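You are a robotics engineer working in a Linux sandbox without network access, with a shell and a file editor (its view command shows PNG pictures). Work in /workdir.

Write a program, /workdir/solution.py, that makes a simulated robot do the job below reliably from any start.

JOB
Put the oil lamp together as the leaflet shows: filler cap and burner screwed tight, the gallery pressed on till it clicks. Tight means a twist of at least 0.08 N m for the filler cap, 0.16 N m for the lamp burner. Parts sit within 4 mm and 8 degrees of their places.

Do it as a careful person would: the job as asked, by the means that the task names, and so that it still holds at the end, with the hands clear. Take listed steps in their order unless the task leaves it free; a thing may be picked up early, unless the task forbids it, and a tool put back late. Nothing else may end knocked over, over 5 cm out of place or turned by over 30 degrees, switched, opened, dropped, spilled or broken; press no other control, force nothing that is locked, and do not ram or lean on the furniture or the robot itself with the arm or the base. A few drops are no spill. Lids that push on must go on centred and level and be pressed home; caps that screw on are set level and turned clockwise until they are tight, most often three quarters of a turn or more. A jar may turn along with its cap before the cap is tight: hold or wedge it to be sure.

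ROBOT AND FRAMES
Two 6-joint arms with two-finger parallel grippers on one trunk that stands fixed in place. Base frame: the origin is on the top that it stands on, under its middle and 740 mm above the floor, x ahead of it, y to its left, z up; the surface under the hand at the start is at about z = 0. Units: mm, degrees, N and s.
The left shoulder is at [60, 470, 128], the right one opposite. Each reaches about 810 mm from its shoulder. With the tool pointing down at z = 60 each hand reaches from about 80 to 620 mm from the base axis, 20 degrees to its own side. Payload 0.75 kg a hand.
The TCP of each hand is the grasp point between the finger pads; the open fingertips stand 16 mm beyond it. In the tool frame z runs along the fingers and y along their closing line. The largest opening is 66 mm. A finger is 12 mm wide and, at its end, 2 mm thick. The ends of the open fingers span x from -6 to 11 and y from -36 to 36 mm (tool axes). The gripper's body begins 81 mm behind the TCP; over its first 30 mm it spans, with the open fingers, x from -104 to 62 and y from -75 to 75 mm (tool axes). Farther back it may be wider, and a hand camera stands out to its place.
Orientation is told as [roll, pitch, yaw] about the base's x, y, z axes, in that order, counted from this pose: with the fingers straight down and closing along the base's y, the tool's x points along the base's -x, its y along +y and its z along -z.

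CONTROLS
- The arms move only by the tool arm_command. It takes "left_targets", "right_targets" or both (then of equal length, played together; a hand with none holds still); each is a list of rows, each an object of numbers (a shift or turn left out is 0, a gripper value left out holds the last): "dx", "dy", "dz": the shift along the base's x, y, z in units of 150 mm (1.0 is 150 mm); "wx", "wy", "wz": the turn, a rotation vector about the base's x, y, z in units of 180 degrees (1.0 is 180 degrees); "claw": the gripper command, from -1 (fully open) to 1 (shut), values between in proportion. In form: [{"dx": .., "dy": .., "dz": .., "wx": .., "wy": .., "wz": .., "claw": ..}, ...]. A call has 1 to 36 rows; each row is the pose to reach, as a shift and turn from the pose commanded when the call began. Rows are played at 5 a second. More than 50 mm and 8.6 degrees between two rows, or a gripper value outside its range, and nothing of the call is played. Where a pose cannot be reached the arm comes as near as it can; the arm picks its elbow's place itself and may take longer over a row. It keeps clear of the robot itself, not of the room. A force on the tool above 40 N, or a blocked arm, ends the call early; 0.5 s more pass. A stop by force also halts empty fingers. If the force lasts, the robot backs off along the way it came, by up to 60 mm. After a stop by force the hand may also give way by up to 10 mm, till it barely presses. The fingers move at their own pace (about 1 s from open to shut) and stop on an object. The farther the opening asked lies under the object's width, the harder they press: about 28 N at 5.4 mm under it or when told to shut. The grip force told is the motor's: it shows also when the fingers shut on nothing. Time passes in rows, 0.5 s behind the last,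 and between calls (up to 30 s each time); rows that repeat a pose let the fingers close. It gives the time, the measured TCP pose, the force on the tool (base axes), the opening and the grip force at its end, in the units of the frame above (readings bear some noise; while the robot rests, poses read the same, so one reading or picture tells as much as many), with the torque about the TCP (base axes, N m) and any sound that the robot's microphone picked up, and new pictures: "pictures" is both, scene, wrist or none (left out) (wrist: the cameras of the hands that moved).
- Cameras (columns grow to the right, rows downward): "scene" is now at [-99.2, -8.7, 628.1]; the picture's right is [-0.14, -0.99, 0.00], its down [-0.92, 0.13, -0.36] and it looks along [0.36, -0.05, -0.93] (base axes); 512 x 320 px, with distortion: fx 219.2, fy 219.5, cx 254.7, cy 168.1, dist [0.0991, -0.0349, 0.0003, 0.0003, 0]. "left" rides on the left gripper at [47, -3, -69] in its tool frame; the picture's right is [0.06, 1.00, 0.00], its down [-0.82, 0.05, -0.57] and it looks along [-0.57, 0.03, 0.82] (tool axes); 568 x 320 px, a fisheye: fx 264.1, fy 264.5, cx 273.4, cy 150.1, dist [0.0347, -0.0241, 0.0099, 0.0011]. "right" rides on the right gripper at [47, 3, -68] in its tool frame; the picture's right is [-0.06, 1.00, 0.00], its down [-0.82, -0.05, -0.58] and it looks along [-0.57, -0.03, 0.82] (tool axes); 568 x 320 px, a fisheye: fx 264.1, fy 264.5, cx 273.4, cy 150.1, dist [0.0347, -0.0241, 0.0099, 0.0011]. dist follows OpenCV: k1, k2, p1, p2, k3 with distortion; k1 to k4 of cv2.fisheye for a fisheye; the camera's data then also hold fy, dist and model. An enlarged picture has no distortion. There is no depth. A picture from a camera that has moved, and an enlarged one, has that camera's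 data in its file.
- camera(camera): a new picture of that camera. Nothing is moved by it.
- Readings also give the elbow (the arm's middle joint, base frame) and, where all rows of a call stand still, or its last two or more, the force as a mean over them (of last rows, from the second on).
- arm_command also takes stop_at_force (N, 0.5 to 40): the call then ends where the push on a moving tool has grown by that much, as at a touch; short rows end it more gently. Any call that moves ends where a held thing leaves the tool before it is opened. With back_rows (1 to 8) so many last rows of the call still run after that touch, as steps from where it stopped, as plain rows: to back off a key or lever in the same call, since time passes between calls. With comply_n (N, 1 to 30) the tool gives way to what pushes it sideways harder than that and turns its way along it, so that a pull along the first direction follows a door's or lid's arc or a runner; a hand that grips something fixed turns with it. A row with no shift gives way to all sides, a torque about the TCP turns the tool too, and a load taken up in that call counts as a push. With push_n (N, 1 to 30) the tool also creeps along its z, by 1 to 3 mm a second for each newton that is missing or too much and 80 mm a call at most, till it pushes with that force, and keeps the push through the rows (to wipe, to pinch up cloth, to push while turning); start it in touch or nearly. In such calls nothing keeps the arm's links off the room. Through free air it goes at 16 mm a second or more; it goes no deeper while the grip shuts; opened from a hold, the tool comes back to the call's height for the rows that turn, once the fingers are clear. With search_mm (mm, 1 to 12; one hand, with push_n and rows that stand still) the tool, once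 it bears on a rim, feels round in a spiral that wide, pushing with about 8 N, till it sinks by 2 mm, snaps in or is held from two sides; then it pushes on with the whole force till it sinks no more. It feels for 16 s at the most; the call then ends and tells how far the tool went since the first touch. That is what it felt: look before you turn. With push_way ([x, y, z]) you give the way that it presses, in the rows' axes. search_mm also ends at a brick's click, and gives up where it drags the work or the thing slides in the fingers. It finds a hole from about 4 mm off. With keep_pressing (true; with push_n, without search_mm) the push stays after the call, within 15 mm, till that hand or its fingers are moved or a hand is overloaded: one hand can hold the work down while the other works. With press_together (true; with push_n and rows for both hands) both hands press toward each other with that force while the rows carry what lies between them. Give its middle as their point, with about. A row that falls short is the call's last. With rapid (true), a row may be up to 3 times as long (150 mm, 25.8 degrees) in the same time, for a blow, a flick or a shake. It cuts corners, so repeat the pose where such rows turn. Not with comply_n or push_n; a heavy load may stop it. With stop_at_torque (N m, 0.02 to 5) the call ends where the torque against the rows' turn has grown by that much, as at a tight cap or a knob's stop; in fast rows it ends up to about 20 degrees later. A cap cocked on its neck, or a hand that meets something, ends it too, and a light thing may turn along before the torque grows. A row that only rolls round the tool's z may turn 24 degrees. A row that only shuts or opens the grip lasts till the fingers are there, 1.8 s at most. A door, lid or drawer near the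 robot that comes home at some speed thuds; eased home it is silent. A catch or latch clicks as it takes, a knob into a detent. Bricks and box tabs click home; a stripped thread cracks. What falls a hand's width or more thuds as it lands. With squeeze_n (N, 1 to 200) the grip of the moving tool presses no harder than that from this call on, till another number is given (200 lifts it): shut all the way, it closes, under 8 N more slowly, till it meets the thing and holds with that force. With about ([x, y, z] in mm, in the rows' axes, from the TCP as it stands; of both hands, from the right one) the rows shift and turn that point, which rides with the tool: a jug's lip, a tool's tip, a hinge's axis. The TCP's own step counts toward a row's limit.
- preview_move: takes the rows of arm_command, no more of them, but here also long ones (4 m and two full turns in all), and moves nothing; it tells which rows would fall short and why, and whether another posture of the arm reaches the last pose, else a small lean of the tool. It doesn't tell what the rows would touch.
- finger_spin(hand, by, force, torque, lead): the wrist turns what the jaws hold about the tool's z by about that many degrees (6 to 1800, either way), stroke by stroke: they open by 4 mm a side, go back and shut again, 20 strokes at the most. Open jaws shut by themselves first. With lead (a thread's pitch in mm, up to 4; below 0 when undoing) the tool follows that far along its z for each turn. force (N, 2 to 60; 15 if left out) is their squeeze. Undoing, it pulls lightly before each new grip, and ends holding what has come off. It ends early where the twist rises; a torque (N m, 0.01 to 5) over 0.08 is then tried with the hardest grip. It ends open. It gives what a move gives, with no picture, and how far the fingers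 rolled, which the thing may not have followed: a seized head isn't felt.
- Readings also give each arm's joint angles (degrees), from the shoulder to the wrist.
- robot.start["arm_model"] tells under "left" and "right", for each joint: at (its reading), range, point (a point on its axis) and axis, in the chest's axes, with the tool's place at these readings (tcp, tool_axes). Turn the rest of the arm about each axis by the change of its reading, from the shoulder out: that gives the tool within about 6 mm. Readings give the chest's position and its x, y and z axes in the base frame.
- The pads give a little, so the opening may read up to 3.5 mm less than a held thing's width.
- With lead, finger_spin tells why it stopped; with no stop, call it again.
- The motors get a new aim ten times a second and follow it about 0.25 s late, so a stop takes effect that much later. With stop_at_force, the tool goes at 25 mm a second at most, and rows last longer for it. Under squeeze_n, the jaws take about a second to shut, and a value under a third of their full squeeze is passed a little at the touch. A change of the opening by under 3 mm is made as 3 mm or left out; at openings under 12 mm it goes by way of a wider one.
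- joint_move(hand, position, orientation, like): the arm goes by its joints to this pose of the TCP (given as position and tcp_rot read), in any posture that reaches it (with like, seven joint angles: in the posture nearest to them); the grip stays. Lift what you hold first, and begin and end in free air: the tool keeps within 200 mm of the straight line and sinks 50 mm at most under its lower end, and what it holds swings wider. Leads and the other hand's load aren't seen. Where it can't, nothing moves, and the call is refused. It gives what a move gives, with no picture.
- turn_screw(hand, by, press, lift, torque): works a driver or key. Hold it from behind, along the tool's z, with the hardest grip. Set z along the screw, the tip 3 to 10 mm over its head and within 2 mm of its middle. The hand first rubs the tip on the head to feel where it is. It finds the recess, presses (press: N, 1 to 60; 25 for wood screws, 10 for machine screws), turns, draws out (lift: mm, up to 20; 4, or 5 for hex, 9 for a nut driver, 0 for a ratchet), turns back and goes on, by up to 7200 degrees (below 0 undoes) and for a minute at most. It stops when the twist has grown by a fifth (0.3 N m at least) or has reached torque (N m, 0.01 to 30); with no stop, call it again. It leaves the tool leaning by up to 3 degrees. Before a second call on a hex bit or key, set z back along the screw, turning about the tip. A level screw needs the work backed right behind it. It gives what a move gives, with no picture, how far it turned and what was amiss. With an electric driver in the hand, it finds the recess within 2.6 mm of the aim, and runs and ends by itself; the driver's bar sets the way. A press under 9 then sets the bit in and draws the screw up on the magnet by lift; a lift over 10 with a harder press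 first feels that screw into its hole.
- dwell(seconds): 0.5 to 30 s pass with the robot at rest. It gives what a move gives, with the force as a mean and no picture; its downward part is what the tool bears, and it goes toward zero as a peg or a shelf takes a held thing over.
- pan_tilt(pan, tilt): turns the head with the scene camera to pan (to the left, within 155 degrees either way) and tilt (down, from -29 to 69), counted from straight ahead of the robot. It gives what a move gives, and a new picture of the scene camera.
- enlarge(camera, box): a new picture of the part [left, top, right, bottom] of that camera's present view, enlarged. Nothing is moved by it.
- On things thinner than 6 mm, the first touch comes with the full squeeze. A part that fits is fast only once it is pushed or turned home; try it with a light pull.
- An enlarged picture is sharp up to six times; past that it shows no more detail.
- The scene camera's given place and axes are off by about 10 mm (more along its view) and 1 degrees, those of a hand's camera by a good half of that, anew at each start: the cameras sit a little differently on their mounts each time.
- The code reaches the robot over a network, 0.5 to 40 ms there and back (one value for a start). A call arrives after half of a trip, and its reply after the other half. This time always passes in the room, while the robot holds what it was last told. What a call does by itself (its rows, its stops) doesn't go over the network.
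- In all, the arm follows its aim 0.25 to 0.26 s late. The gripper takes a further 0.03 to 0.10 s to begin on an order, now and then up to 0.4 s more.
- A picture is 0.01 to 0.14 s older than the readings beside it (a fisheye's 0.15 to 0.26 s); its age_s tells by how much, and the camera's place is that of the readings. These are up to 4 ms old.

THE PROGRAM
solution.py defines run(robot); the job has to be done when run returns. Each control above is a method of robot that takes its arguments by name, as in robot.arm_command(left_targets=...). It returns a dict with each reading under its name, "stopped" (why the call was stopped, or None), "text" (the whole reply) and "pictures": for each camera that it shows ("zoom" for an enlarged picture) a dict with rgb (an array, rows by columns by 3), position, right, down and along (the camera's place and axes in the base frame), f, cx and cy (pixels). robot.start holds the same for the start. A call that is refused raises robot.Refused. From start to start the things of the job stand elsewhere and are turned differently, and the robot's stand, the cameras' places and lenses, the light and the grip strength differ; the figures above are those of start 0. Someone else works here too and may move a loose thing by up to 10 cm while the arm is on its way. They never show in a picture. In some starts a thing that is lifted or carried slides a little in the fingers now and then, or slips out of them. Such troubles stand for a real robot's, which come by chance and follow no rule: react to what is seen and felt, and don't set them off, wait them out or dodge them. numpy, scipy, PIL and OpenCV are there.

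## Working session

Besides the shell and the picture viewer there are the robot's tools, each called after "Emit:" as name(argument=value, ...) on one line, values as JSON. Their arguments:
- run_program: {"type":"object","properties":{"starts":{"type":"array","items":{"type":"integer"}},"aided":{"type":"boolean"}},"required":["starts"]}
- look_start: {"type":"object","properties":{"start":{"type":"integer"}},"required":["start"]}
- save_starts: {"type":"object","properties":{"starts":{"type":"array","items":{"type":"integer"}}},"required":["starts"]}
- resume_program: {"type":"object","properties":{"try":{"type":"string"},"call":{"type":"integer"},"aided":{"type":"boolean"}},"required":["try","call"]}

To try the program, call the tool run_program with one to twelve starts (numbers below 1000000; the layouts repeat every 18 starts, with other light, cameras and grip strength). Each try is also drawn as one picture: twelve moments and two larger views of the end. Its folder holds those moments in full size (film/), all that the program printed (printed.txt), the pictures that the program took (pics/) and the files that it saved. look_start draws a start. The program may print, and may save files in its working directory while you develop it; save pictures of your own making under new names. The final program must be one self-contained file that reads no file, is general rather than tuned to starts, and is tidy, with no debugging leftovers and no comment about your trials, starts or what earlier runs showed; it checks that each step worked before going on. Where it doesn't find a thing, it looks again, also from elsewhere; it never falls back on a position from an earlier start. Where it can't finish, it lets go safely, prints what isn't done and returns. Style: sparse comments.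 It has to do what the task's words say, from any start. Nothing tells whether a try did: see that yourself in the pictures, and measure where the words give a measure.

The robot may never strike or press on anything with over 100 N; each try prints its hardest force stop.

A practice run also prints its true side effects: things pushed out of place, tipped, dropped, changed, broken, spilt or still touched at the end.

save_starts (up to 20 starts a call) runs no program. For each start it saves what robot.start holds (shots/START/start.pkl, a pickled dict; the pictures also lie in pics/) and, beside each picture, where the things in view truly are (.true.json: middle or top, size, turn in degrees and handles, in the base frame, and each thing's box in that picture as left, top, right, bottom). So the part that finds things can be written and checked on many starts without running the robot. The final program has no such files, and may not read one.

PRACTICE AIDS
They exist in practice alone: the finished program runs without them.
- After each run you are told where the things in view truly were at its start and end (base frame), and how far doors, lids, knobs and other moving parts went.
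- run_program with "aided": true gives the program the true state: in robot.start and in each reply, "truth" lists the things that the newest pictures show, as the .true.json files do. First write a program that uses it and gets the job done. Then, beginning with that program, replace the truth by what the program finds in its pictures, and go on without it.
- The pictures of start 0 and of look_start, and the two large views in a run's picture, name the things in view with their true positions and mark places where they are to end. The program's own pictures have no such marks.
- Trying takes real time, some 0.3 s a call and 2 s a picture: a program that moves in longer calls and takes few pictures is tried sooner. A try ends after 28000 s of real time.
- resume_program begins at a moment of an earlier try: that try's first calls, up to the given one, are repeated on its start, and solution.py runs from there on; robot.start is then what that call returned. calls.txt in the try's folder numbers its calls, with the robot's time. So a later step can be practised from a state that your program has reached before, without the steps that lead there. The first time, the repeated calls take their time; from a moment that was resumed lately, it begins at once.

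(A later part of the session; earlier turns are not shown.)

```bash
cd /workdir; cat src/10_geom.py src/20_arm.py src/30_vision.py
```

```text
from collections import namedtuple

import cv2
import numpy as np
from scipy.spatial.transform import Rotation

X, Y, Z = np.eye(3)
DOWN = np.diag([-1.0, 1.0, -1.0])


def norm(v):
    return float(np.linalg.norm(v))


def unit(v):
    v = np.asarray(v, float)
    return v / np.maximum(np.linalg.norm(v, axis=-1, keepdims=True), 1e-9)


def wrap(a):
    return (np.asarray(a) + 180.0) % 360.0 - 180.0


def rot(v):
    """Matrix of a rotation vector given in degrees."""
    return cv2.Rodrigues(np.radians(np.asarray(v, float)))[0]


def unrot(R):
    return np.degrees(Rotation.from_matrix(R).as_rotvec())


def angle(a, b):
    return float(np.degrees(np.arctan2(norm(np.cross(a, b)), np.dot(a, b))))


def bearing(v):
    return float(np.degrees(np.arctan2(v[1], v[0])))


def heading(a):
    return np.array([np.cos(np.radians(a)), np.sin(np.radians(a)), 0.0])


def swing(a, b):
    """The shortest rotation that takes direction a to direction b."""
    axis = np.cross(a, b)
    if norm(axis) < 1e-9:
        axis = np.cross(a, X if abs(unit(a)[0]) < 0.9 else Y)
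    return rot(unit(axis) * angle(a, b))


class Pose:
    def __init__(self, p=(0, 0, 0), R=None):
        self.p = np.array(p, float)
        self.R = np.eye(3) if R is None else np.array(R, float)

    def __matmul__(self, other):
        if isinstance(other, Pose):
            return Pose(self.p + self.R @ other.p, self.R @ other.R)
        return np.asarray(other, float) @ self.R.T + self.p

    @property
    def inv(self):
        return Pose(-self.R.T @ self.p, self.R.T)

    @property
    def axis(self):
        return self.R[:, 2]

    def shifted(self, d):
        return Pose(self.p + d, self.R)

    def turned(self, R, about):
        return Pose(about + R @ (self.p - about), R @ self.R)

    def nudged(self, d):
        """Shift by d[:3] and turn by d[3:], both in the parent's axes."""
        return Pose(self.p + d[:3], rot(d[3:]) @ self.R)

    def offset_to(self, other):
        return np.r_[other.p - self.p, unrot(other.R @ self.R.T)]


# ---------------------------------------------------------------- arms

SIDES = {"left": 1, "right": -1}
OTHER = {"left": "right", "right": "left"}
UPPER = np.array([60.0, 0.0, 300.0])
FOREARM, HAND = 300.0, 200.0
LIMITS = np.array([[-150, 150], [-60, 70], [13, 172], [-175, 175], [12, 126], [-175, 175]], float)
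FULL_OPEN = 66.0


def about(axis, degrees):
    """Rotations about one coordinate axis, for any number of angles."""
    a = np.radians(degrees)
    i, j = (axis + 1) % 3, (axis + 2) % 3
    R = np.zeros(np.shape(a) + (3, 3))
    R[..., axis, axis] = 1
    R[..., i, i] = R[..., j, j] = np.cos(a)
    R[..., j, i] = np.sin(a)
    R[..., i, j] = -np.sin(a)
    return R


def links(side, q):
    """TCP, tool axes, joint points and joint axes, from the shoulder."""
    q = np.moveaxis(np.asarray(q, float), -1, 0)
    waist = about(2, -side * q[0])
    elbow = waist @ about(1, q[1]) @ UPPER
    fore = waist @ about(1, q[1] + q[2]) @ about(2, -side * q[3])
    wrist = elbow + FOREARM * fore[..., 2]
    R = fore @ about(1, q[4]) @ about(2, -side * q[5])
    points = np.stack([0 * elbow, 0 * elbow, elbow, wrist, wrist, wrist], -2)
    axes = np.stack([-side * waist[..., 2], waist[..., 1], waist[..., 1],
                     -side * fore[..., 2], fore[..., 1], -side * R[..., 2]], -2)
    return wrist + HAND * R[..., 2], R, points, axes


def forward(side, q):
    return Pose(*links(side, q)[:2])


def inverse(side, p, R):
    """Joint angles for TCP poses given from the shoulder; NaN where out of reach."""
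    w = p - HAND * R[..., 2]
    waist = np.degrees(np.arctan2(w[..., 1], w[..., 0]))
    upper, crook = norm(UPPER), np.degrees(np.arctan2(UPPER[0], UPPER[2]))
    c = ((w * w).sum(-1) - upper ** 2 - FOREARM ** 2) / (2 * upper * FOREARM)
    bend = np.arccos(np.where(np.abs(c) < 1, c, np.nan))
    lean = np.degrees(np.arctan2(np.hypot(w[..., 0], w[..., 1]), w[..., 2])
                      - np.arctan2(FOREARM * np.sin(bend), upper + FOREARM * c))
    bend = np.degrees(bend)
    M = np.swapaxes(about(2, waist) @ about(1, lean + bend), -1, -2) @ R
    twist = np.degrees(np.arctan2(M[..., 1, 2], M[..., 0, 2]))
    pitch = np.degrees(np.arccos(np.clip(M[..., 2, 2], -1, 1)))
    roll = np.degrees(np.arctan2(M[..., 2, 1], -M[..., 2, 0]))
    return np.stack([-side * waist, lean - crook, bend + crook, -side * twist, pitch, -side * roll], -1)


def slack(q):
    """Degrees left to the nearest joint limit."""
    return np.nan_to_num(np.minimum(q - LIMITS[:, 0], LIMITS[:, 1] - q).min(-1), nan=-99.0)


class Arm:
    """Plays joint paths as rows, leading each joint by its sag and its friction."""

    def __init__(self, link, name):
        self.link, self.name, self.side = link, name, SIDES[name]
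        model = link.state["arm_model"][name]
        self.shoulder = np.array(link.state["chest position"]) + model["point"][1]
        self.load = 0.0
        self.aim = forward(self.side, self.q + self.give(self.q)[0])

    def reading(self, key):
        return np.array(self.link.state[f"{self.name}_{key}"], float)

    @property
    def opening(self):
        return float(self.reading("opening"))

    @property
    def pose(self):
        R = Rotation.from_euler("xyz", self.reading("tcp_rot"), degrees=True).as_matrix()
        return Pose(self.reading("position"), R @ DOWN)

    @property
    def q(self):
        return self.joints_at(self.pose)

    @property
    def lead(self):
        q = self.q
        return wrap(np.nan_to_num(inverse(self.side, self.aim.p, self.aim.R) - q - self.give(q)[0]))

    def joints_at(self, pose):
        coarse = np.delete(self.reading("joint angles"), 2)
        fine = inverse(self.side, pose.p - self.shoulder, pose.R)
        return fine if np.all(np.abs(fine - coarse) < 3) else coarse

    def give(self, q):
        """Sag and half the friction band of each joint, in degrees."""
        tcp, _, points, axes = links(self.side, q)
        out = np.cross(axes[1], Z)
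        elbow, wrist, tip = points[2] @ out, points[3] @ out, tcp @ out
        weight = 0.0098 * self.load
        at_elbow = 0.0115 * (wrist - elbow) + 0.003 * (tip - wrist) + weight * (tip - elbow)
        at_shoulder = at_elbow + (0.0188 + weight) * elbow
        sag = np.array([0, -0.2 * at_shoulder, -0.12 * at_elbow, 0, 0, 0])
        return sag, np.array([0.12, 0.38 + 0.09 * abs(at_shoulder), 0.35, 0.18, 0.22, 0.17])

    def play(self, path, hold=2, opening=None, touching=False, **options):
        """Follow joint angles, one set a row. Returns why it stopped, if it did."""
        before = last = self.q
        band = self.give(before)[1]
        lead, way, aims = np.clip(self.lead, -band, band), np.zeros(6), []
        for q in path:
            sag, band = self.give(q)
            moving = np.abs(q - last) > 0.04
            way = np.where(moving, np.sign(q - last), way)
            last = np.where(moving, q, last)
            lead = np.where(way != 0, way * band, lead)
            aims.append(q + sag + lead)
        poses = self.spaced([self.aim] + [forward(self.side, a) for a in aims])
        poses += poses[-1:] * hold
        while len(poses) > 1:
            n = 36 if max(norm(poses[0].offset_to(p)[3:]) for p in poses[:37]) < 170 else 18
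            stopped = self.send([poses[0].offset_to(p) for p in poses[1:n + 1]], opening, **options)
            if stopped:
                return stopped
            poses = poses[n:]
        if not touching:
            sag, band = self.give(self.q)
            slid = (way != 0) & ((np.abs(self.q - before) > 0.25) | (np.abs(self.q - path[-1]) < 0.05))
            self.aim = forward(self.side, self.q + sag + np.where(slid, way * band, np.clip(self.lead, -band, band)))
        return None

    @staticmethod
    def spaced(poses):
        out = poses[:1]
        for a, b in zip(poses, poses[1:]):
            d = a.offset_to(b)
            n = int(max(norm(d[:3]) / 49, norm(d[3:]) / 8.4)) + 1
            out += [a.nudged(d * (i + 1) / n) for i in range(n)]
        return out

    def send(self, steps, opening=None, **options):
        rows = [dict(zip(("dx", "dy", "dz", "wx", "wy", "wz"), map(float, np.r_[d[:3] / 150, d[3:] / 180])))
                for d in steps]
        if opening is not None:
            for row in rows:
                row["claw"] = float(np.clip(1 - 2 * opening / FULL_OPEN, -1, 1))
        reply = self.link.call("arm_command", **{f"{self.name}_targets": rows}, **options)
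        self.aim = forward(self.side, self.q) if reply["stopped"] else self.aim.nudged(steps[-1])
        return reply["stopped"]

    def jaws(self, opening, **options):
        return self.send([np.zeros(6)] * 2, opening, **options)

    def roll(self, degrees, step, sink=0.0, **options):
        """Turn about the tool's own axis alone; positive is clockwise seen from behind."""
        n = int(np.ceil(abs(degrees) / step))
        whole = np.r_[sink * self.aim.axis, degrees * self.aim.axis]
        return self.send([whole * (i + 1) / n for i in range(n)], **options)

    def paced(self, path, speed=40.0):
        """Resample a dense joint path into rows that start and end gently."""
        path = np.vstack([self.q, path])
        tcp, R = links(self.side, path)[:2]
        cos = (np.einsum("nij,nij->n", R[1:], R[:-1]) - 1) / 2
        cost = np.maximum.reduce([np.linalg.norm(np.diff(tcp, axis=0), axis=1) / speed,
                                  np.degrees(np.arccos(np.clip(cos, -1, 1))) / min(8.0, speed / 3),
                                  np.abs(np.diff(path, axis=0)).max(1) / 12])
        s = np.r_[0, np.cumsum(cost + 1e-9)]
        n = int(np.ceil(s[-1])) + (2 if s[-1] > 0.5 else 0)
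        pace = np.minimum(1, 0.35 * np.minimum(np.arange(n) + 1, n - np.arange(n)))
        at = np.cumsum(pace) / pace.sum() * s[-1]
        return np.stack([np.interp(at, s, column) for column in path.T], 1)


class Link:
    """The robot, and its latest readings."""

    def __init__(self, robot):
        self.robot = robot
        self.state = dict(robot.start)

    def call(self, control, **arguments):
        reply = getattr(self.robot, control)(**arguments)
        self.state.update({k: v for k, v in reply.items() if k != "pictures"})
        return reply


# ---------------------------------------------------------------- shapes and pictures

class Lathe:
    """A solid of revolution, from its (radius, height) profile."""

    def __init__(self, profile, at=(0, 0, 0), glass=False):
        self.a = np.array(profile, float)
        self.b = np.roll(self.a, -1, 0)
        along = unit(self.b - self.a)
        self.n = np.c_[along[:, 1], -along[:, 0]]
        self.crease = (self.n * np.roll(self.n, 1, 0)).sum(1) < 0.82
        self.at, self.glass = np.array(at, float), glass

    def edges(self, eye, step):
        """Points, tangents and whether on the outline, of what may show as edges from eye."""
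        eye = eye - self.at
        rho, facing = max(np.hypot(*eye[:2]), 1e-6), np.arctan2(eye[1], eye[0])
        found = []
        for i, (r, z) in enumerate(self.a):
            n = self.n[i]
            if r > 0:
                count = int(np.clip(2 * np.pi * r / step, 16, 110))
                phi = (np.arange(count) + 0.37 * i) * 2 * np.pi / count
                one, two = [m[0] * (rho * np.cos(phi - facing) - r) + m[1] * (eye[2] - z) > 0
                            for m in (self.n[i - 1], n)]
                keep = (one != two) | (self.crease[i] & (one | self.glass))
                out = unit(n + self.n[i - 1])
                found += [(r, z, p, 0, 0, 1, *out, o) for p, o in zip(phi[keep], (one != two)[keep])]
            cos = (r - n[1] * (eye[2] - z) / n[0]) / rho if n[0] > 0.05 else 1
            if abs(cos) < 1:
                d = self.b[i] - self.a[i]
                count = int(norm(d) / step + 0.6)
                found += [(*(self.a[i] + d * (j + 0.5) / count), facing + sign * np.arccos(cos), *unit(d), 0, *n, 1)
                          for j in range(count) for sign in (1, -1)]
        r, z, phi, dr, dz, round_, nr, nz, outline = np.array(found).T[:, :, None]
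        radial, level = np.c_[np.cos(phi), np.sin(phi), 0 * phi], np.c_[-np.sin(phi), np.cos(phi), 0 * phi]
        return self.at + r * radial + z * Z, dr * radial + dz * Z + round_ * level, nr * radial + nz * Z, outline[:, 0]

    def hides(self, points, eye):
        if self.glass:
            return np.zeros(len(points), bool)
        P, D = points - self.at, unit(eye - points)
        nr, nz = self.n.T
        u, v = (self.n * self.a).sum(1) - nz * P[:, 2:], -nz * D[:, 2:]
        A = nr ** 2 * (D[:, :2] ** 2).sum(1)[:, None] - v * v
        B = nr ** 2 * (P[:, :2] * D[:, :2]).sum(1)[:, None] - u * v
        C = nr ** 2 * (P[:, :2] ** 2).sum(1)[:, None] - u * u
        A = np.where(np.abs(A) < 1e-12, 1e-12, A)
        root = np.sqrt(np.maximum(B * B - A * C, 0))
        d = self.b - self.a
        hidden = np.zeros(len(P), bool)
        for t in ((root - B) / A, (-root - B) / A):
            Q = P[:, None] + t[..., None] * D[:, None]
            r, z = np.hypot(Q[..., 0], Q[..., 1]) - self.a[:, 0], Q[..., 2] - self.a[:, 1]
            f = (r * d[:, 0] + z * d[:, 1]) / (d * d).sum(1)
            hidden |= ((t > 1.0) & (t < norm(eye - self.at) + 100) & (f >= 0) & (f <= 1)
                       & (np.abs(r * nr + z * nz) < 0.05)).any(1)
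        return hidden


class Lines:
    """Straight edges."""

    def __init__(self, *segments):
        self.segments = np.array(segments, float)

    def edges(self, eye, step):
        rows = [np.r_[a + (b - a) * (j + 0.5) / n, unit(b - a)]
                for a, b in self.segments for n in [max(2, int(norm(b - a) / step))] for j in range(n)]
        rows = np.array(rows)
        return rows[:, :3], rows[:, 3:], unit(eye - rows[:, :3]), np.ones(len(rows))

    def hides(self, points, eye):
        return np.zeros(len(points), bool)


def finger_edges(opening):
    outline = [((7.8, 0, 14.5), (-0.9, 0, 14.5)), ((-1.7, 0, 13), (-10, 0, -35)), ((9.3, 0, -25), (15, 0, -45))]
    return Lines(*[[(x, side * (opening / 2 + y), z) for x, y, z in ends] for ends in outline for side in (1, -1)])


def behind_fingers(points, eye, opening):
    """Whether a finger stands between eye and points, all in the tool's frame."""
    hidden = np.zeros(len(points), bool)
    for side in (1, -1):
        normals = np.array([[0, 0, 1], [1, 0, 0.3], [-1, 0, 0.18], [0, -side, 0], [0, side, 0.36], [0, 0, -1]])
        limits = np.array([15.5, 13.8, 5.0, 0.3 - opening / 2, opening / 2 + 8.5, 85])
        start, rate = points @ normals.T - limits, (eye - points) @ normals.T
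        t = -start / np.where(np.abs(rate) < 1e-9, 1e-9, rate)
        hidden |= np.where(rate < 0, t, 0).max(1) < np.where(rate >= 0, t, 1).min(1)
    return hidden


class View:
    """An undistorted picture and the camera's place as the robot reads it."""

    def __init__(self, camera, data):
        self.camera, self.rgb = camera, np.ascontiguousarray(data["rgb"])
        self.given = camera_pose(data)
        self.f, self.centre = data["f"], np.array([data["cx"], data["cy"]])
        self.size = np.array(self.rgb.shape[1::-1])
        smooth = cv2.GaussianBlur(self.rgb.astype(np.float32), (0, 0), 0.8)
        self.tint = smooth / (smooth.mean(2, keepdims=True) + 15)
        self.layers = np.dstack([np.sqrt(smooth.mean(2) + 10) * 22, (self.tint[..., 0] - self.tint[..., 2]) * 130,
                                 (self.tint[..., 1] * 2 - self.tint[..., 0] - self.tint[..., 2]) * 70])
        self._grain = None

    def pixels(self, points):
        return points[..., :2] / np.maximum(points[..., 2:], 1e-3) * self.f + self.centre

    def rays(self, pixels):
        pixels = np.asarray(pixels, float)
        return np.concatenate([(pixels - self.centre) / self.f, np.ones(pixels.shape[:-1] + (1,))], -1)

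    def inside(self, pixels, border=3):
        return ((pixels > border) & (pixels < self.size - 1 - border)).all(-1)

    def edges_across(self, pixels, normals, reach):
        """Offsets and strengths of the clearest edges along each normal."""
        d = np.arange(-reach - 1, reach + 1.01, 0.5)
        line = pixels[:, None] + d[:, None] * normals[:, None]
        sideways = np.c_[-normals[:, 1], normals[:, 0]][:, None]
        values = sum(sample(self.layers, line + s * sideways) for s in (-1.5, 0, 1.5)) / 3
        g = np.linalg.norm(values[:, 2:] - values[:, :-2], axis=2)
        low, mid, high = g[:, :-2], g[:, 1:-1], g[:, 2:]
        offset = d[2:-2] + 0.25 * (low - high) / np.minimum(low - 2 * mid + high, -1e-6)
        peak = np.where((mid >= low) & (mid > high), mid, 0)
        best = np.argsort(-peak, 1)[:, :6]
        peak, offset = np.take_along_axis(peak, best, 1), np.take_along_axis(offset, best, 1)
        return np.where(peak > 0, offset, 0), peak ** 2 / (peak ** 2 + 16)

    def grain(self, blur):
        """Direction of the edges near each pixel, as a vector of twice their angle."""
        if self._grain is None:
            gx, gy = (cv2.Sobel(self.layers, -1, i, 1 - i) / 8 for i in (1, 0))
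            xx, xy, yy = gx * gx, gx * gy, gy * gy
            self._grain = 0
            for part in (slice(0, 1), slice(1, 3)):
                a, b, c = (m[..., part].sum(2) for m in (xx, xy, yy))
                self._grain = self._grain + np.dstack([a - c, 2 * b]) / (a + c + 20)[..., None]
        return cv2.GaussianBlur(self._grain, (0, 0), blur)


def camera_pose(data):
    U, _, V = np.linalg.svd(np.array([data["right"], data["down"], data["along"]], float).T)
    return Pose(data["position"], U @ V)


def sample(image, pixels, border=cv2.BORDER_REPLICATE):
    pixels = np.asarray(pixels, np.float32)
    return cv2.remap(image, pixels[..., 0], pixels[..., 1], cv2.INTER_LINEAR, borderMode=border)
```

```bash
cd /workdir; cat src/35_parts.py src/40_belief.py
```

```text
# ---------------------------------------------------------------- the parts

FILLER = Lathe([(0, 41), (11.5, 41), (11.5, 42.8), (7.3, 42.8), (7.3, 50), (6.3, 51), (5.3, 51), (5.3, 50.8),
                (0, 50.8)], at=(50, 0, 0))
SPOKES = Lines(*[[r * heading(a) + s * heading(a + 90) + 3.3 * Z for r in (23, 51)]
                 for a in (0, 120, 240) for s in (-2.5, 2.5)])
MARKS = {"font": FILLER, "ring": SPOKES}
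SHAPES = {
    "stand": [Lathe([(0, 0), (80, 0), (80, 5), (72.8, 11), (72, 26), (68.7, 26), (67, 10), (0, 10)])],
    "font": [Lathe([(0, 0), (62, 0), (66, 2.2), (66, 35), (64.8, 38), (19, 45), (19, 60), (14.3, 60), (14.3, 44),
                    (0, 44)])],
    "cap": [Lathe([(0, 0), (12.4, 0), (12.4, 13), (6, 14.5), (0, 15)])],
    "burner": [Lathe([(0, 0), (12.5, 0), (13.8, 1.5), (13.8, 8), (21.8, 8), (21.8, 24), (16, 24), (16, 42),
                      (14.6, 43.5), (7.6, 43.5), (7.6, 67), (6.7, 68), (5, 68), (4.5, 50), (0, 50)])],
    "ring": [Lathe([(52, 0), (63, 0), (63, 12.3), (61.3, 12.3), (59.7, 3.3), (52, 3.3)]),
             Lathe([(16.5, 0), (21.1, 0), (21.1, 10), (16.5, 10)])],
    "wick": [Lathe([(8, 0), (11.1, 0), (11.1, 24.5), (10.5, 25.7), (8, 25.7)])],
    "spreader": [Lathe([(0, 0), (3, 0), (4, 1), (4, 18), (7, 18), (7, 31), (9.5, 31), (9.5, 32.5), (0, 32.5)])],
    "gallery": [Lathe([(16, 0), (23.5, 0), (24.6, 5), (25.4, 10), (25.7, 28), (24, 28), (22.5, 17), (22, 13.2),
                       (12.4, 13.2), (12.4, 10), (16, 10)])],
    "chimney": [Lathe([(19.5, 0), (21, 0), (21, 17), (22.8, 30), (25, 43), (24.5, 54), (21.7, 66), (18.2, 88),
                       (17.6, 105), (17, 150), (15.2, 150), (16.5, 86), (23.5, 45), (19.5, 16)], glass=True)],
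    "shade": [Lathe([(55.7, 0), (58.4, 0), (58.4, 12), (57.7, 23), (56.2, 31), (51.4, 43.5), (47.2, 52), (42, 60),
                     (35.3, 65.5), (30, 69.5), (30, 88), (27, 88), (27, 68), (50, 42)])],
}
RADIUS = {name: max(s.a[:, 0].max() for s in shapes if isinstance(s, Lathe)) for name, shapes in SHAPES.items()}
HEIGHT = {name: max(s.a[:, 1].max() for s in shapes if isinstance(s, Lathe)) for name, shapes in SHAPES.items()}

# Where the fingers hold it (height on the part, depth on the tool), its width there, the tool's tilts, its mass.
Grip = namedtuple("Grip", "height depth width tilts mass")
LEANS = (0, 10, -10, 20, -20, 30, 40)
GRIPS = {
    "font": Grip(54, 9, 38, LEANS[:6], 0.3),
    "cap": Grip(8, 9, 24.8, LEANS, 0.02),
    "burner": Grip(35, 8, 32, LEANS, 0.1),
    "ring": Grip(7, 11, 42.2, LEANS[:6], 0.08),
    "wick": Grip(17, 6, 22.2, LEANS, 0.0),
    "spreader": Grip(31.5, 9, 19, LEANS, 0.01),
    "gallery": Grip(19, 6, 51.2, LEANS, 0.04),
    "chimney": Grip(125, 0, 34.6, (30, 20, 40, 10, 50, 0, 60, -20), 0.06),
    "shade": Grip(80, 5, 60, (60, 55, 65, 70), 0.2),
}

# What it goes on and where; how far above that it is clear of the lamp, and first meets a close fit.
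Seat = namedtuple("Seat", "on at clear entry")
SEATS = {
    "font": Seat("stand", (0, 0, 10), 16, 16),
    "cap": Seat("font", (50, 0, 47), 13, 4),
    "burner": Seat("font", (0, 0, 52), 8, 8),
    "ring": Seat("burner", (0, 0, 24), 44, 19.5),
    "wick": Seat("burner", (0, 0, 43.5), 24.5, 24.5),
    "spreader": Seat("burner", (0, 0, 50), 19, 18),
    "gallery": Seat("burner", (0, 0, 34), 49, 25),
    "chimney": Seat("gallery", (0, 0, 13.2), 36, 15),
    "shade": Seat("ring", (0, 0, 3.3), 170, 9),
}


# ---------------------------------------------------------------- what is where

PLAY = np.array([0.04, 0.06, 0.06, 0.12, 0.12, 0.15])


def twist_columns(points, axes):
    return np.c_[np.cross(points, axes), axes].T * np.pi / 180


def spread(pose, pivot, shifts, turns):
    """Covariance of a pose that may shift, and turn about a pivot, by these deviations."""
    G = np.eye(6)
    G[:3, 3:] = np.radians(np.cross(np.eye(3), pose.p - pivot).T)
    return G @ np.diag(np.square(np.r_[shifts, turns])) @ G.T


class Belief:
    """A Kalman filter over the errors of arms and cameras and the poses of the parts, fed by picture edges."""

    def __init__(self, link, arms):
        self.arms = arms
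        self.value, self.parent, self.slot = {}, {}, {}
        self.P = np.zeros((0, 0))
        self.mount, self.posture = {}, {}
        self.marked = set()
        self.put("head", Pose(), [8, 8, 14, 1, 1, 1])
        for name, arm in arms.items():
            self.mount[name] = arm.pose.inv @ camera_pose(link.robot.start["pictures"][name])
            self.posture[name] = arm.q
            self.put(name + " base", Pose(arm.shoulder), [10, 5, 3, 0.3, 0.3, 0.1])
            self.put(name + " joints", np.zeros(6), [0.5, 0.6, 0.6, 2, 2.5, 3])
            self.put(name + " play", np.zeros(6), PLAY)
            self.put(name + " eye", self.mount[name], [5, 5, 10, 0.6, 0.6, 0.6])
        self.rng = np.random.default_rng(0)

    def put(self, name, value, sigma, parent=None):
        """Start an estimate afresh; sigma is six deviations or a covariance."""
        if name not in self.slot:
            self.slot[name] = slice(len(self.P), len(self.P) + 6)
            self.P = np.pad(self.P, (0, 6))
        s = self.slot[name]
        self.P[s, :] = self.P[:, s] = 0
        self.P[s, s] = np.diag(np.square(sigma)) if np.ndim(sigma) == 1 else sigma
        self.value[name], self.parent[name] = value, parent

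    def doubt(self, name, sigma):
        s = self.slot[name]
        self.P[s, s] += np.diag(np.square(sigma)) if np.ndim(sigma) == 1 else sigma

    def forget(self, name):
        self.value.pop(name, None)

    @property
    def parts(self):
        return [name for name in SHAPES if name in self.value]

    def holder(self, name):
        while name is not None and name not in self.arms:
            name = self.parent[name]
        return name

    def error(self, hand):
        return self.value[hand + " joints"] + self.value[hand + " play"]

    def pose(self, name):
        """Pose of a part or of a hand's tool in the base frame."""
        if name in self.arms:
            return self.value[name + " base"] @ forward(SIDES[name], self.posture[name] + self.error(name))
        parent = self.parent[name]
        return self.value[name] if parent is None else self.pose(parent) @ self.value[name]

    def joints(self, hand, p, R):
        """The readings at which a tool truly has these poses."""
        base = self.value[hand + " base"].inv
        return inverse(SIDES[hand], base @ p, base.R @ R) - self.error(hand)

    def follow(self, hand, q):
        """Take new joint readings; the play in the joints changes as they turn."""
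        kept = np.exp(-np.abs(q - self.posture[hand]).max() / 25)
        s = self.slot[hand + " play"]
        self.value[hand + " play"] = self.value[hand + " play"] * kept
        self.P[s, :] *= kept
        self.P[:, s] *= kept
        self.doubt(hand + " play", PLAY * np.sqrt(1 - kept ** 2))
        self.posture[hand] = q

    def eye(self, camera, given=None):
        return given @ self.value["head"] if camera == "scene" else self.pose(camera) @ self.value[camera + " eye"]

    def block_twists(self, name, frame):
        G = np.zeros((6, len(self.P)))
        origin = frame @ self.value[name].p
        G[:, self.slot[name]] = np.c_[np.r_[frame.R, np.zeros((3, 3))], twist_columns(origin, frame.R.T)]
        return G

    def twists(self, name):
        """How a part or tool moves in the base frame with each number of the state."""
        if name in self.arms:
            base = self.value[name + " base"]
            _, _, points, axes = links(SIDES[name], self.posture[name] + self.error(name))
            G = self.block_twists(name + " base", Pose())
            for block in (" joints", " play"):
                G[:, self.slot[name + block]] = twist_columns(base @ points, axes @ base.R.T)
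            return G
        parent = self.parent[name]
        if parent is None:
            return self.block_twists(name, Pose())
        return self.twists(parent) + self.block_twists(name, self.pose(parent))

    def eye_twists(self, view):
        if view.camera == "scene":
            return self.block_twists("head", view.given)
        return self.twists(view.camera) + self.block_twists(view.camera + " eye", self.pose(view.camera))

    def apply(self, values, step):
        self.value = {name: v.nudged(step[self.slot[name]]) if isinstance(v, Pose) else v + step[self.slot[name]]
                      for name, v in values.items()}

    def hidden(self, points, eye, own):
        hidden = np.zeros(len(points), bool)
        for name in self.parts:
            pose = self.pose(name)
            middle = pose @ (Z * HEIGHT[name] / 2)
            near = (np.linalg.norm(np.cross(unit(eye - points), middle - points), axis=1)
                    < np.hypot(RADIUS[name], HEIGHT[name] / 2) + 2) & ~hidden
            if near.any() and (name == own or own not in self.arms):
                local = pose.inv
                for shape in SHAPES[name]:
                    hidden[near] |= shape.hides(local @ points[near], local @ eye)
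        for hand, arm in self.arms.items():
            if own != hand:
                local = self.pose(hand).inv
                hidden |= behind_fingers(local @ points, local @ eye, arm.opening)
        return hidden

    def outline(self, view, name, spacing=5.0):
        """Visible edge points and tangents of a part, or of a hand's fingers, in its own frame."""
        eye, pose = self.eye(view.camera, view.given), self.pose(name)
        middle = eye.inv @ (pose @ (Z * HEIGHT.get(name, 0) / 2))
        reach = np.hypot(RADIUS.get(name, 50), HEIGHT.get(name, 50) / 2)
        if middle[2] < 25 or not view.inside(view.pixels(middle), -1.5 * reach * view.f / middle[2]):
            return np.zeros((0, 3)), np.zeros((0, 3))
        shapes = [finger_edges(self.arms[name].opening)] if name in self.arms else SHAPES[name]
        shapes = shapes + [MARKS[name]] if name in self.marked else shapes
        step = max(spacing * middle[2] / view.f, reach / 25)
        P, T, out, _ = (np.concatenate(x) for x in zip(*[s.edges(pose.inv @ eye.p, step) for s in shapes]))
        seen = (eye.inv @ pose) @ P
        keep = (seen[:, 2] > 20) & view.inside(view.pixels(seen))
        keep[keep] = ~self.hidden(pose @ (P + 0.2 * out)[keep], eye.p, name)
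        if view.camera == "scene":
            keep[keep] = ~self.behind_robot(pose @ P[keep], eye.p)
        return P[keep], T[keep]

    def behind_robot(self, points, eye):
        return np.zeros(len(points), bool)

    def project(self, view, name, P, T):
        """Pixels, edge normals, scale, and how the pixels move with a twist of the part."""
        eye, pose = self.eye(view.camera, view.given), self.pose(name)
        world = pose @ P
        Q = eye.inv @ world
        pixels, scale = view.pixels(Q), view.f / Q[:, 2]
        D = (np.eye(3)[:2] - (Q[:, :2] / Q[:, 2:])[:, :, None] * Z) * scale[:, None, None] @ eye.R.T
        along = unit(np.einsum("nij,nj->ni", D, T @ pose.R.T))
        return pixels, np.c_[along[:, 1], -along[:, 0]], scale, np.concatenate([D, np.cross(world[:, None], D)], 2)

    def search(self, view, names):
        """Move the estimates, within their doubt, to where the outlines best follow the picture's edges."""
        pixels, doubled, moves, weights = [], [], [], []
        for name in names:
            P, T = self.outline(view, name)
            if len(P) >= 8:
                pick = np.linspace(0, len(P) - 1, min(len(P), max(50, 260 // len(names)))).astype(int)
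                u, n, _, D = self.project(view, name, P[pick], T[pick])
                pixels.append(u)
                doubled.append(np.c_[n[:, 0] ** 2 - n[:, 1] ** 2, 2 * n[:, 0] * n[:, 1]])
                moves.append(D @ (self.twists(name) - self.eye_twists(view)))
                weights.append(np.full(len(u), min(len(P), 150) ** 0.5 / len(u)))
        if not pixels:
            return np.zeros(len(self.P))
        pixels, doubled, moves, weights = map(np.concatenate, (pixels, doubled, moves, weights))
        spread, basis = np.linalg.eigh(self.P)
        root = basis * np.sqrt(np.maximum(spread, 0))
        U, size, V = np.linalg.svd(moves.reshape(-1, len(self.P)) @ root, full_matrices=False)
        shift = size / np.sqrt(len(pixels))
        k = int((shift > 0.7).sum())
        if k == 0:
            return np.zeros(len(self.P))
        modes, shift = U[:, :k] * size[:k], shift[:k]
        crowd = self.rng.normal(size=(int(np.clip(40 * shift[0], 150, 1500)), k)) * 1.3
        crowd[0] = 0
        for blur in np.geomspace(np.clip(shift[0] / 4, 1.5, 4), 1.2, 7):
            at = pixels + (crowd @ modes.T).reshape(len(crowd), -1, 2)
            fit = (sample(view.grain(blur), at, cv2.BORDER_CONSTANT) * doubled).sum(2) @ weights
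            best = crowd[np.argsort(0.025 * (crowd ** 2).sum(1) - fit * np.sqrt(blur))[:20]]
            jitter = self.rng.normal(size=(300, k)) * np.minimum(1.2 * blur / shift, 0.6)
            crowd = np.vstack([best, np.repeat(best, 15, 0) + jitter * self.rng.uniform(0.3, 1.5, (300, 1))])
        return root @ V[:k].T @ best[0]

    def fit(self, view, names, prior, step):
        """Refine a step from the prior. Returns it, the information gained and each part's share of found edges."""
        info, support = np.zeros_like(self.P), {}
        for reach, sigmas in ((7, (3, 2, 1.4)), (4, (1.2, 0.8, 0.7))):
            self.apply(prior, step)
            found = {}
            for name in names:
                P, T = self.outline(view, name)
                if len(P) >= 8:
                    u, n, scale, _ = self.project(view, name, P, T)
                    loose = np.maximum(1, scale / 4)
                    found[name] = (P, T, u, n, loose, *view.edges_across(u, n, int(reach * loose.mean())))
            for sigma in sigmas:
                info, pull, support = np.zeros_like(self.P), np.zeros(len(self.P)), {}
                for name, (P, T, u0, n, loose, offsets, strengths) in found.items():
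                    u, _, scale, D = self.project(view, name, P, T)
                    gaps = offsets - ((u - u0) * n).sum(1)[:, None]
                    odds = strengths * np.exp(-0.5 * (gaps / (sigma * loose)[:, None]) ** 2)
                    gap, odds = gaps[np.arange(len(P)), odds.argmax(1)], odds.max(1)
                    w = odds / (odds + 0.15) / (0.4 ** 2 + (0.15 * scale) ** 2) * min(1, 30 / len(P))
                    J = np.einsum("ni,nij->nj", n, D) @ (self.twists(name) - self.eye_twists(view))
                    info += J.T @ (J * w[:, None])
                    pull += J.T @ (w * (gap + J @ step))
                    support[name] = (float(np.minimum(1, 2 * odds).mean()), len(P))
                step = self.P @ np.linalg.solve(np.eye(len(self.P)) + info @ self.P, pull)
                self.apply(prior, step)
        return step, info, support

    def find_mark(self, view, name):
        """Turn a part's estimate about its axis till its filler neck or its spokes fit the picture."""
        eye, pose, scores = self.eye(view.camera, view.given), self.pose(name), []
        turns = np.arange(0, 360 if name == "font" else 120, 1.5)
        grain = view.grain(1.5)
        for turn in turns:
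            spun = about(2, turn)
            P, T, _, _ = MARKS[name].edges((pose.inv @ eye.p) @ spun, 2.0)
            u, n, _, _ = self.project(view, name, P @ spun.T, T @ spun.T)
            doubled = np.c_[n[:, 0] ** 2 - n[:, 1] ** 2, 2 * n[:, 0] * n[:, 1]]
            scores.append((sample(grain, u[None], cv2.BORDER_CONSTANT)[0] * doubled).sum(1).mean())
        scores = np.array(scores)
        best = turns[scores.argmax()]
        rival = scores[np.abs(wrap((turns - best) * 240 / len(turns))) > 25].max()
        if scores.max() > max(0.15, 1.5 * rival):
            self.value[name] = self.value[name] @ Pose(R=about(2, best))
            self.doubt(name, np.r_[0, 0, 0, 1.5 * np.abs(self.value[name].axis)])
            self.marked.add(name)
        return scores.max(), rival

    def observe(self, view, names, least=0.4):
        """Update from a picture. Returns the share of edges found for each part that was in view."""
        for hand, arm in self.arms.items():
            self.follow(hand, arm.joints_at(view.given @ self.mount[hand].inv) if hand == view.camera else arm.q)
        prior = dict(self.value)
        step, info, support = self.fit(view, names, prior, self.search(view, names))
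        shares = {name: share for name, (share, _) in support.items()}
        good = [name for name in support if shares[name] >= least]
        if good and len(good) < len(support):
            step, info, support = self.fit(view, good, prior, step)
            shares.update({name: share for name, (share, _) in support.items()})
        if good:
            self.P = np.linalg.solve(np.eye(len(self.P)) + self.P @ info, self.P)
            self.P = (self.P + self.P.T) / 2
        else:
            self.value = prior
        return shares
```

```bash
cd /workdir; cat src/50_room.py src/60_hands.py
```

```text
# ---------------------------------------------------------------- keeping clear

def rod(a, b, r0, r1, count):
    return np.linspace(np.r_[a, r0], np.r_[b, r1], count)


def distance_table(shapes):
    """Signed distance to a part over (radius, height), at 0.5 mm."""
    solid = np.zeros((640, 300), np.uint8)
    for shape in shapes:
        if isinstance(shape, Lathe) and not shape.at.any():
            cv2.fillPoly(solid, [np.round((shape.a + [0, 70]) * 2).astype(np.int32)], 1)
    return (cv2.distanceTransform(1 - solid, cv2.DIST_L2, 5) - cv2.distanceTransform(solid, cv2.DIST_L2, 5)) / 2


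TABLES = {name: distance_table(shapes) for name, shapes in SHAPES.items()}
PALM = np.vstack([rod((0, -58, -97), (0, 58, -97), 21, 21, 7), rod((0, 0, -125), (0, 0, -200), 30, 34, 4),
                  rod((51, 0, -78), (25, 0, -90), 13, 9, 3),
                  *[rod((-30, y, -115), (-92, y, -115), 22, 22, 3) for y in (-10, 10)]])
FIXTURES = np.vstack([rod((0, 0, 10), (0, 0, 50), 50, 45, 3), rod((0, 0, 70), (-130, 0, 640), 36, 36, 20),
                      *[rod((60, y, 15), (60, y, 100), 80, 65, 3) for y in (-470, 470)],
                      *[rod((-40, y, 10), (-130, y, 10), 60, 60, 3) for y in (-470, 470)]])


def parking(hand):
    return Pose((210, 460 * SIDES[hand], 270), DOWN)


def hand_balls(opening):
    """The gripper as balls (x, y, z, radius) in the tool's frame."""
    y = opening / 2
    finger = np.vstack([rod((-2, y + 1.5, 14.5), (-9, y + 5, -15), 1.5, 4, 6),
                        rod((7, y + 1.5, 14.5), (13, y + 5, -15), 1.5, 4, 6),
                        rod((-11, y + 7, -28), (-18, y + 12, -60), 7, 12, 3),
                        rod((14, y + 7, -28), (17, y + 12, -60), 7, 12, 3)])
    return np.vstack([finger, finger * [1, -1, 1, 1], PALM])


def part_balls(name):
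    """Points on a part's outside, in its own frame."""
    profile = SHAPES[name][0].a
    rim = cv2.convexHull(np.vstack([profile, profile * [0, 1]]).astype(np.float32))[:, 0]
    rim = np.vstack([np.linspace(a, b, int(norm(b - a) / 20) + 1, endpoint=False)
                     for a, b in zip(rim, np.roll(rim, -1, 0))])
    kept = []
    for r, z in rim[np.argsort(-rim[:, 0] + 0.01 * rim[:, 1])]:
        if r > 1 and all(np.hypot(r - a, z - b) > 8 for a, b in kept):
            kept.append((r, z))
    return np.array([np.r_[r * heading(a) + z * Z, 1] for r, z in kept
                     for a in np.linspace(0, 360, int(r / 3) + 6, endpoint=False)])


class Room:
    """Clearances, and paths that keep them."""

    def __init__(self, belief):
        self.belief = belief
        self.furniture = []

    def balls(self, hand, q, opening, carried=()):
        """Centres and radii of an arm's balls at joint readings q; carried is (name, pose in the tool) pairs."""
        B = self.belief
        local = np.vstack([hand_balls(opening)] + [np.c_[pose @ b[:, :3], b[:, 3]]
                                                   for name, pose in carried for b in [part_balls(name)]])
        tcp, R, points, _ = links(SIDES[hand], np.atleast_2d(q) + B.error(hand))
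        f = np.linspace(0, 1, 7)[:-1, None]
        elbow, wrist = points[:, None, 2], points[:, None, 3]
        centres = np.concatenate([tcp[:, None] + local[:, :3] @ np.swapaxes(R, 1, 2),
                                  elbow + f * (wrist - elbow), elbow * (1 - f[1:4])], 1)
        return B.value[hand + " base"] @ centres, np.r_[local[:, 3], [42] * 6, [35] * 3]

    def distance(self, points, skip=()):
        """Distance from points to the nearest thing, up to 60 mm."""
        B = self.belief
        flat = points.reshape(-1, 3)
        d = np.minimum(60.0, flat[:, 2])
        for name in B.parts:
            if name in skip or B.holder(name):
                continue
            local = B.pose(name).inv @ flat
            r = np.hypot(local[:, 0], local[:, 1])
            near = np.flatnonzero((r < RADIUS[name] + 60) & (local[:, 2] > -60) & (local[:, 2] < HEIGHT[name] + 60))
            at = np.round(np.c_[local[near, 2] + 70, r[near]] * 2).astype(int)
            d[near] = np.minimum(d[near], TABLES[name][at[:, 0], at[:, 1]])
        for pose, half in self.furniture:
            out = np.abs(pose.inv @ flat) - half
            d = np.minimum(d, np.linalg.norm(np.maximum(out, 0), axis=1) + np.minimum(out.max(1), 0))
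        return d.reshape(points.shape[:-1])

    def clearance(self, hand, q, opening, carried=(), skip=(), tips=True, alone=False):
        """The least clearance of an arm at each set of joint readings; if alone, with the other one parked."""
        q = np.atleast_2d(q)
        valid = slack(q) > 0
        out = np.full(len(q), -99.0)
        if not valid.any():
            return out
        centres, radii = self.balls(hand, q[valid], opening, carried)
        d = self.distance(centres, list(skip) + [name for name, _ in carried])
        d = np.where(d < 60, d - radii + (0 if tips else 6 * (radii < 4.1)), 60).min(1)
        other = self.belief.arms[OTHER[hand]]
        rest = parking(other.name)
        posture = self.belief.joints(other.name, rest.p, rest.R) if alone else other.q
        places, sizes = self.balls(other.name, posture, other.opening)
        solid = np.vstack([FIXTURES, np.c_[places[0], sizes + 10][sizes > 12]])
        reach, sizes = centres[:, :-4], radii[:-4]
        low, high = reach.min((0, 1)) - 70, reach.max((0, 1)) + 70
        for ball in solid[((solid[:, :3] + solid[:, 3:] > low) & (solid[:, :3] - solid[:, 3:] < high)).all(1)]:
            d = np.minimum(d, (np.linalg.norm(reach - ball[:3], axis=2) - sizes).min(1) - ball[3])
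        upper = np.linalg.norm(reach[:, :-5, None] - centres[:, None, -3:], axis=3).min(2)
        out[valid] = np.minimum(d, (upper - sizes[:-5]).min(1) - 35)
        return out

    def routes(self, hand, start, goal, level):
        """Joint paths from start to goal, the low and direct ones first."""
        side = SIDES[hand]
        (_, R0, a, _), (_, R1, b, _) = links(side, start), links(side, goal)
        ends = np.array([[bearing(w), np.hypot(w[0], w[1]), w[2]] for w in (a[3], b[3])])
        turn = unrot(R1 @ R0.T)[2] if level else 0
        turn += 360 * round((side * (goal[5] - start[5] - goal[0] + start[0]) - turn) / 360)
        rest = unrot(about(2, -turn) @ R1 @ R0.T)
        t = np.r_[np.zeros(6), np.linspace(0, 1, 41), np.ones(6)]
        R = about(2, turn * t) @ Rotation.from_rotvec(np.radians(rest) * t[:, None]).as_matrix() @ R0
        low = ends[:, 2].min()
        options = [(rise, reach) for rise in (0, 30, 60, 100, 140, 190, 250) for reach in (600, 430, 340, 250)]
        for rise, reach in sorted(options, key=lambda o: o[0] + 0.5 * max(0, ends[:, 1].max() - o[1])):
            up = ends.copy()
            up[:, 2] = np.maximum(up[:, 2], low + rise)
            up[:, 1] = np.minimum(up[:, 1], reach)
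            far = np.linalg.norm(ends[:, 1:], axis=1).clip(595, 605)
            up[:, 1] = np.minimum(up[:, 1], np.sqrt(np.maximum(far ** 2 - up[:, 2] ** 2, 1)))
            az, r, z = np.vstack([np.linspace(ends[0], up[0], 7)[:-1], np.linspace(*up, 41),
                                  np.linspace(up[1], ends[1], 7)[1:]]).T
            wrist = np.c_[r * np.cos(np.radians(az)), r * np.sin(np.radians(az)), z]
            path = inverse(side, wrist + HAND * R[..., 2], R)
            if not level:
                down = path[:, 1] + path[:, 2]
                pitch = start[[1, 2, 4]].sum() * (1 - t) + goal[[1, 2, 4]].sum() * t - down
                path[:, 3:] = start[3:] + t[:, None] * (goal - start)[3:]
                path[:, 4] = np.clip(pitch, min(start[4], goal[4], 20), max(start[4], goal[4], 122))
            if np.all(slack(path) > min(1, slack(start) - 0.5)) and np.abs(np.diff(path, axis=0)).max() < 30:
                yield path

    def route(self, hand, start, goal, opening, carried=(), margin=18.0, alone=False):
        """The first clear path; one that keeps the load level if there is any."""
        for share in (1.0, 0.4):
            for level in (True, False) if carried else (False, True):
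                for path in self.routes(hand, start, goal, level):
                    clear = self.clearance(hand, np.clip(path, LIMITS[:, 0] + 0.01, LIMITS[:, 1] - 0.01),
                                           opening, carried, alone=alone)
                    tcp = links(SIDES[hand], path)[0]
                    steps = np.linalg.norm(np.diff(tcp, axis=0), axis=1) + np.abs(np.diff(path[:, 5]))
                    way = np.r_[0, np.cumsum(steps)]
                    ramp = np.minimum(clear[0] + 0.1 * share * way, clear[-1] + 0.1 * share * (way[-1] - way))
                    if np.all(clear > np.minimum(margin * share, ramp) - 2):
                        return path
        return None


# ---------------------------------------------------------------- looking and moving

class Trouble(Exception):
    """A step did not go as it should."""


class Dropped(Trouble):
    """The part is no longer between the fingers."""


def tool_axes(yaw, tilt=0.0):
    """Fingers down, leaning away from the hand's camera by tilt."""
    return about(2, yaw) @ about(1, -np.asarray(tilt, float)) @ DOWN


def raw_pixels(lens, points):
    """Pixels in a camera's own picture of points in its frame."""
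    r = np.maximum(np.hypot(points[..., 0], points[..., 1]), 1e-9)
    k = lens["dist"]
    if lens["model"] == "fisheye":
        t = np.arctan2(r, points[..., 2])
        bent = t * (1 + k[0] * t ** 2 + k[1] * t ** 4 + k[2] * t ** 6 + k[3] * t ** 8)
    else:
        t = np.minimum(r / np.maximum(points[..., 2], 1e-3), 1.7)
        bent = t * (1 + k[0] * t ** 2 + k[1] * t ** 4)
    return points[..., :2] * (bent / r)[..., None] * [lens["f"], lens["fy"]] + [lens["cx"], lens["cy"]]


class Hands:
    def __init__(self, robot):
        self.link = Link(robot)
        self.lens = dict(robot.start["pictures"])
        self.head = camera_pose(self.lens["scene"])
        self.arms = {name: Arm(self.link, name) for name in SIDES}
        self.belief = Belief(self.link, self.arms)
        self.room = Room(self.belief)

    def pose(self, name):
        for hand, arm in self.arms.items():
            self.belief.follow(hand, arm.q)
        return self.belief.pose(name)

    def eye(self, camera):
        self.pose("left")
        return self.belief.eye(camera, self.head)

    def turn_head(self, pan, tilt):
        reply = self.link.call("pan_tilt", pan=float(pan), tilt=float(np.clip(tilt, -25, 69)))
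        self.head = camera_pose(reply["pictures"]["scene"])

    def picture(self, camera, centre, half):
        """An enlarged picture round centre, both in units of the distance along the view."""
        lens = self.lens[camera]
        size = np.array(lens["rgb"].shape[1::-1])
        half = max(half, (42 if camera == "scene" else 46) / lens["f"])
        left, mid, right = raw_pixels(lens, np.array([[centre[0] + s * half, centre[1], 1.0] for s in (-1, 0, 1)]))
        tall = 0.3 * (right[0] - left[0]) if camera == "scene" else 5
        low = np.clip([left[0], mid[1] - tall], 0, size - 10)
        high = np.clip([right[0], mid[1] + tall], low + 10, size)
        reply = self.link.call("enlarge", camera=camera, box=[float(x) for x in (*low, *high)])
        return View(camera, reply["pictures"]["zoom"])

    def picture_of(self, camera, points, border=12.0):
        Q = self.eye(camera).inv @ np.asarray(points, float)
        Q[:, 2] = np.maximum(Q[:, 2], 20)
        flat = np.clip(Q[:, :2] / Q[:, 2:], -1.3, 1.3)
        extent = np.ptp(flat, axis=0) / 2 + border / Q[:, 2].mean()
        return self.picture(camera, (flat.min(0) + flat.max(0)) / 2,
                            max(extent[0], extent[1] * (1.6 if camera == "scene" else 1)))

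    def look(self, camera, *names, border=12.0):
        """Enlarge these parts, update from all that shows, and return the shares of edges found."""
        points = np.vstack([self.pose(name) @ part_balls(name)[:, :3] for name in names])
        return self.observe(self.picture_of(camera, points, border))

    def survey(self, hand):
        return self.observe(self.picture(hand, (0.0, -0.25), 1.05))

    def observe(self, view, names=None):
        return self.belief.observe(view, self.belief.parts if names is None else names)

    def carried(self, hand):
        B = self.belief
        return [(name, B.value[name]) for name in B.parts if B.parent[name] == hand]

    def joints(self, hand, pose):
        return self.belief.joints(hand, pose.p, pose.R)

    def play(self, hand, path, **options):
        stopped = self.arms[hand].play(path, **options)
        if stopped:
            print(f"The {hand} arm stopped: {stopped}")
            raise Trouble(stopped)

    def travel(self, hand, goal, opening=None, hold=3):
        """Go round everything to a pose, or to joint readings."""
        arm = self.arms[hand]
        q = self.joints(hand, goal) if isinstance(goal, Pose) else goal
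        carried = self.carried(hand)
        path = None if slack(q) <= 0 else self.room.route(hand, arm.q, q, max(arm.opening, opening or 0), carried)
        if path is None:
            raise Trouble(f"no clear way for the {hand} arm")
        self.play(hand, arm.paced(path, 26 if carried else 42), hold=hold, opening=opening)

    def straight(self, hand, goal):
        start = self.pose(hand)
        d = start.offset_to(goal)
        poses = [start.nudged(d * t) for t in np.linspace(0, 1, 13)[1:]]
        path = self.belief.joints(hand, np.array([p.p for p in poses]), np.array([p.R for p in poses]))
        if slack(path).min() < -1:
            raise Trouble(f"out of the {hand} arm's reach")
        return path

    def glide(self, hand, goal, speed=10.0, **options):
        self.play(hand, self.arms[hand].paced(self.straight(hand, goal), speed), **options)

    def park(self, hand):
        self.travel(hand, parking(hand), opening=FULL_OPEN, hold=0)

    def calibrate(self, hand, count=5):
        """Learn the arm's errors from wide pictures of the parts, taken in varied postures."""
        B, arm = self.belief, self.arms[hand]
        self.observe(self.picture(hand, (0.0, 0.0), 0.8), [hand])
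        rng = np.random.default_rng(1)
        places = np.array([B.pose(name).p for name in B.parts])
        worth = np.array([RADIUS[name] ** 0.5 for name in B.parts])
        n = 1500
        p = np.c_[rng.uniform(60, 480, n), arm.side * rng.uniform(-40, 400, n), rng.uniform(130, 260, n)]
        R = tool_axes(rng.uniform(-180, 180, n), rng.choice([0, 0, -25, 25], n))
        q = B.joints(hand, p, R)
        eye = B.value[hand + " eye"]
        Q = (places - (p + R @ eye.p)[:, None]) @ (R @ eye.R)
        u, v = Q[..., 0] / Q[..., 2], Q[..., 1] / Q[..., 2]
        seen = (Q[..., 2] > 0) & (np.abs(u) < 0.85) & (v > -1.1) & ((v < -0.3) | ((np.abs(u) < 0.25) & (v < 0.5)))
        merit = np.log(1e-3 + (seen * worth / np.linalg.norm(Q, axis=2).clip(250)).sum(1))
        usable = (slack(q) > 8) & (seen.sum(1) >= 3)
        usable[usable] = self.room.clearance(hand, q[usable], FULL_OPEN) > 45
        q, merit, done = q[usable], merit[usable], []
        while len(done) < count and len(q):
            novelty = np.min([np.linalg.norm((q - d) / [25, 25, 30, 25, 30, 70], axis=1) for d in done or [q * 0]], 0)
            i = np.argmax(merit + 0.6 * novelty.clip(0, 3) * bool(done) - np.abs(q - arm.q).max(1) / 250)
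            path = self.room.route(hand, arm.q, q[i], FULL_OPEN, margin=40)
            if path is not None:
                self.play(hand, arm.paced(path), hold=3)
                if sum(share > 0.5 for share in self.survey(hand).values()) >= 2:
                    done.append(q[i])
            q, merit = np.delete(q, i, 0), np.delete(merit, i)

    def viewpoint(self, hand, point, distance, liking):
        """Bring a hand's camera to look at a point, from the direction liked best."""
        B, arm = self.belief, self.arms[hand]
        yaw, tilt, far, pitch = (g.ravel() for g in np.meshgrid(np.arange(-180, 180, 15.0), (-20, 0, 20, 35, 50, 65),
                                                                (1, 1.3, 1.7), (-0.3, -0.6)))
        R, eye = tool_axes(yaw, tilt), B.value[hand + " eye"]
        sight = np.einsum("nij,nj->ni", R @ eye.R, unit(np.c_[0 * pitch, pitch, 1 + 0 * pitch]))
        q = B.joints(hand, point - sight * (distance * far)[:, None] - R @ eye.p, R)
        merit = liking(sight) - 0.7 * far - np.abs(q - arm.q).max(1) / 400
        usable = slack(q) > 6
        usable[usable] = self.room.clearance(hand, q[usable], FULL_OPEN) > 25
        for i in np.flatnonzero(usable)[np.argsort(-merit[usable])][:25]:
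            path = self.room.route(hand, arm.q, q[i], FULL_OPEN, margin=25)
            if path is not None:
                self.play(hand, arm.paced(path), hold=3, opening=FULL_OPEN)
                return True
        return False
```

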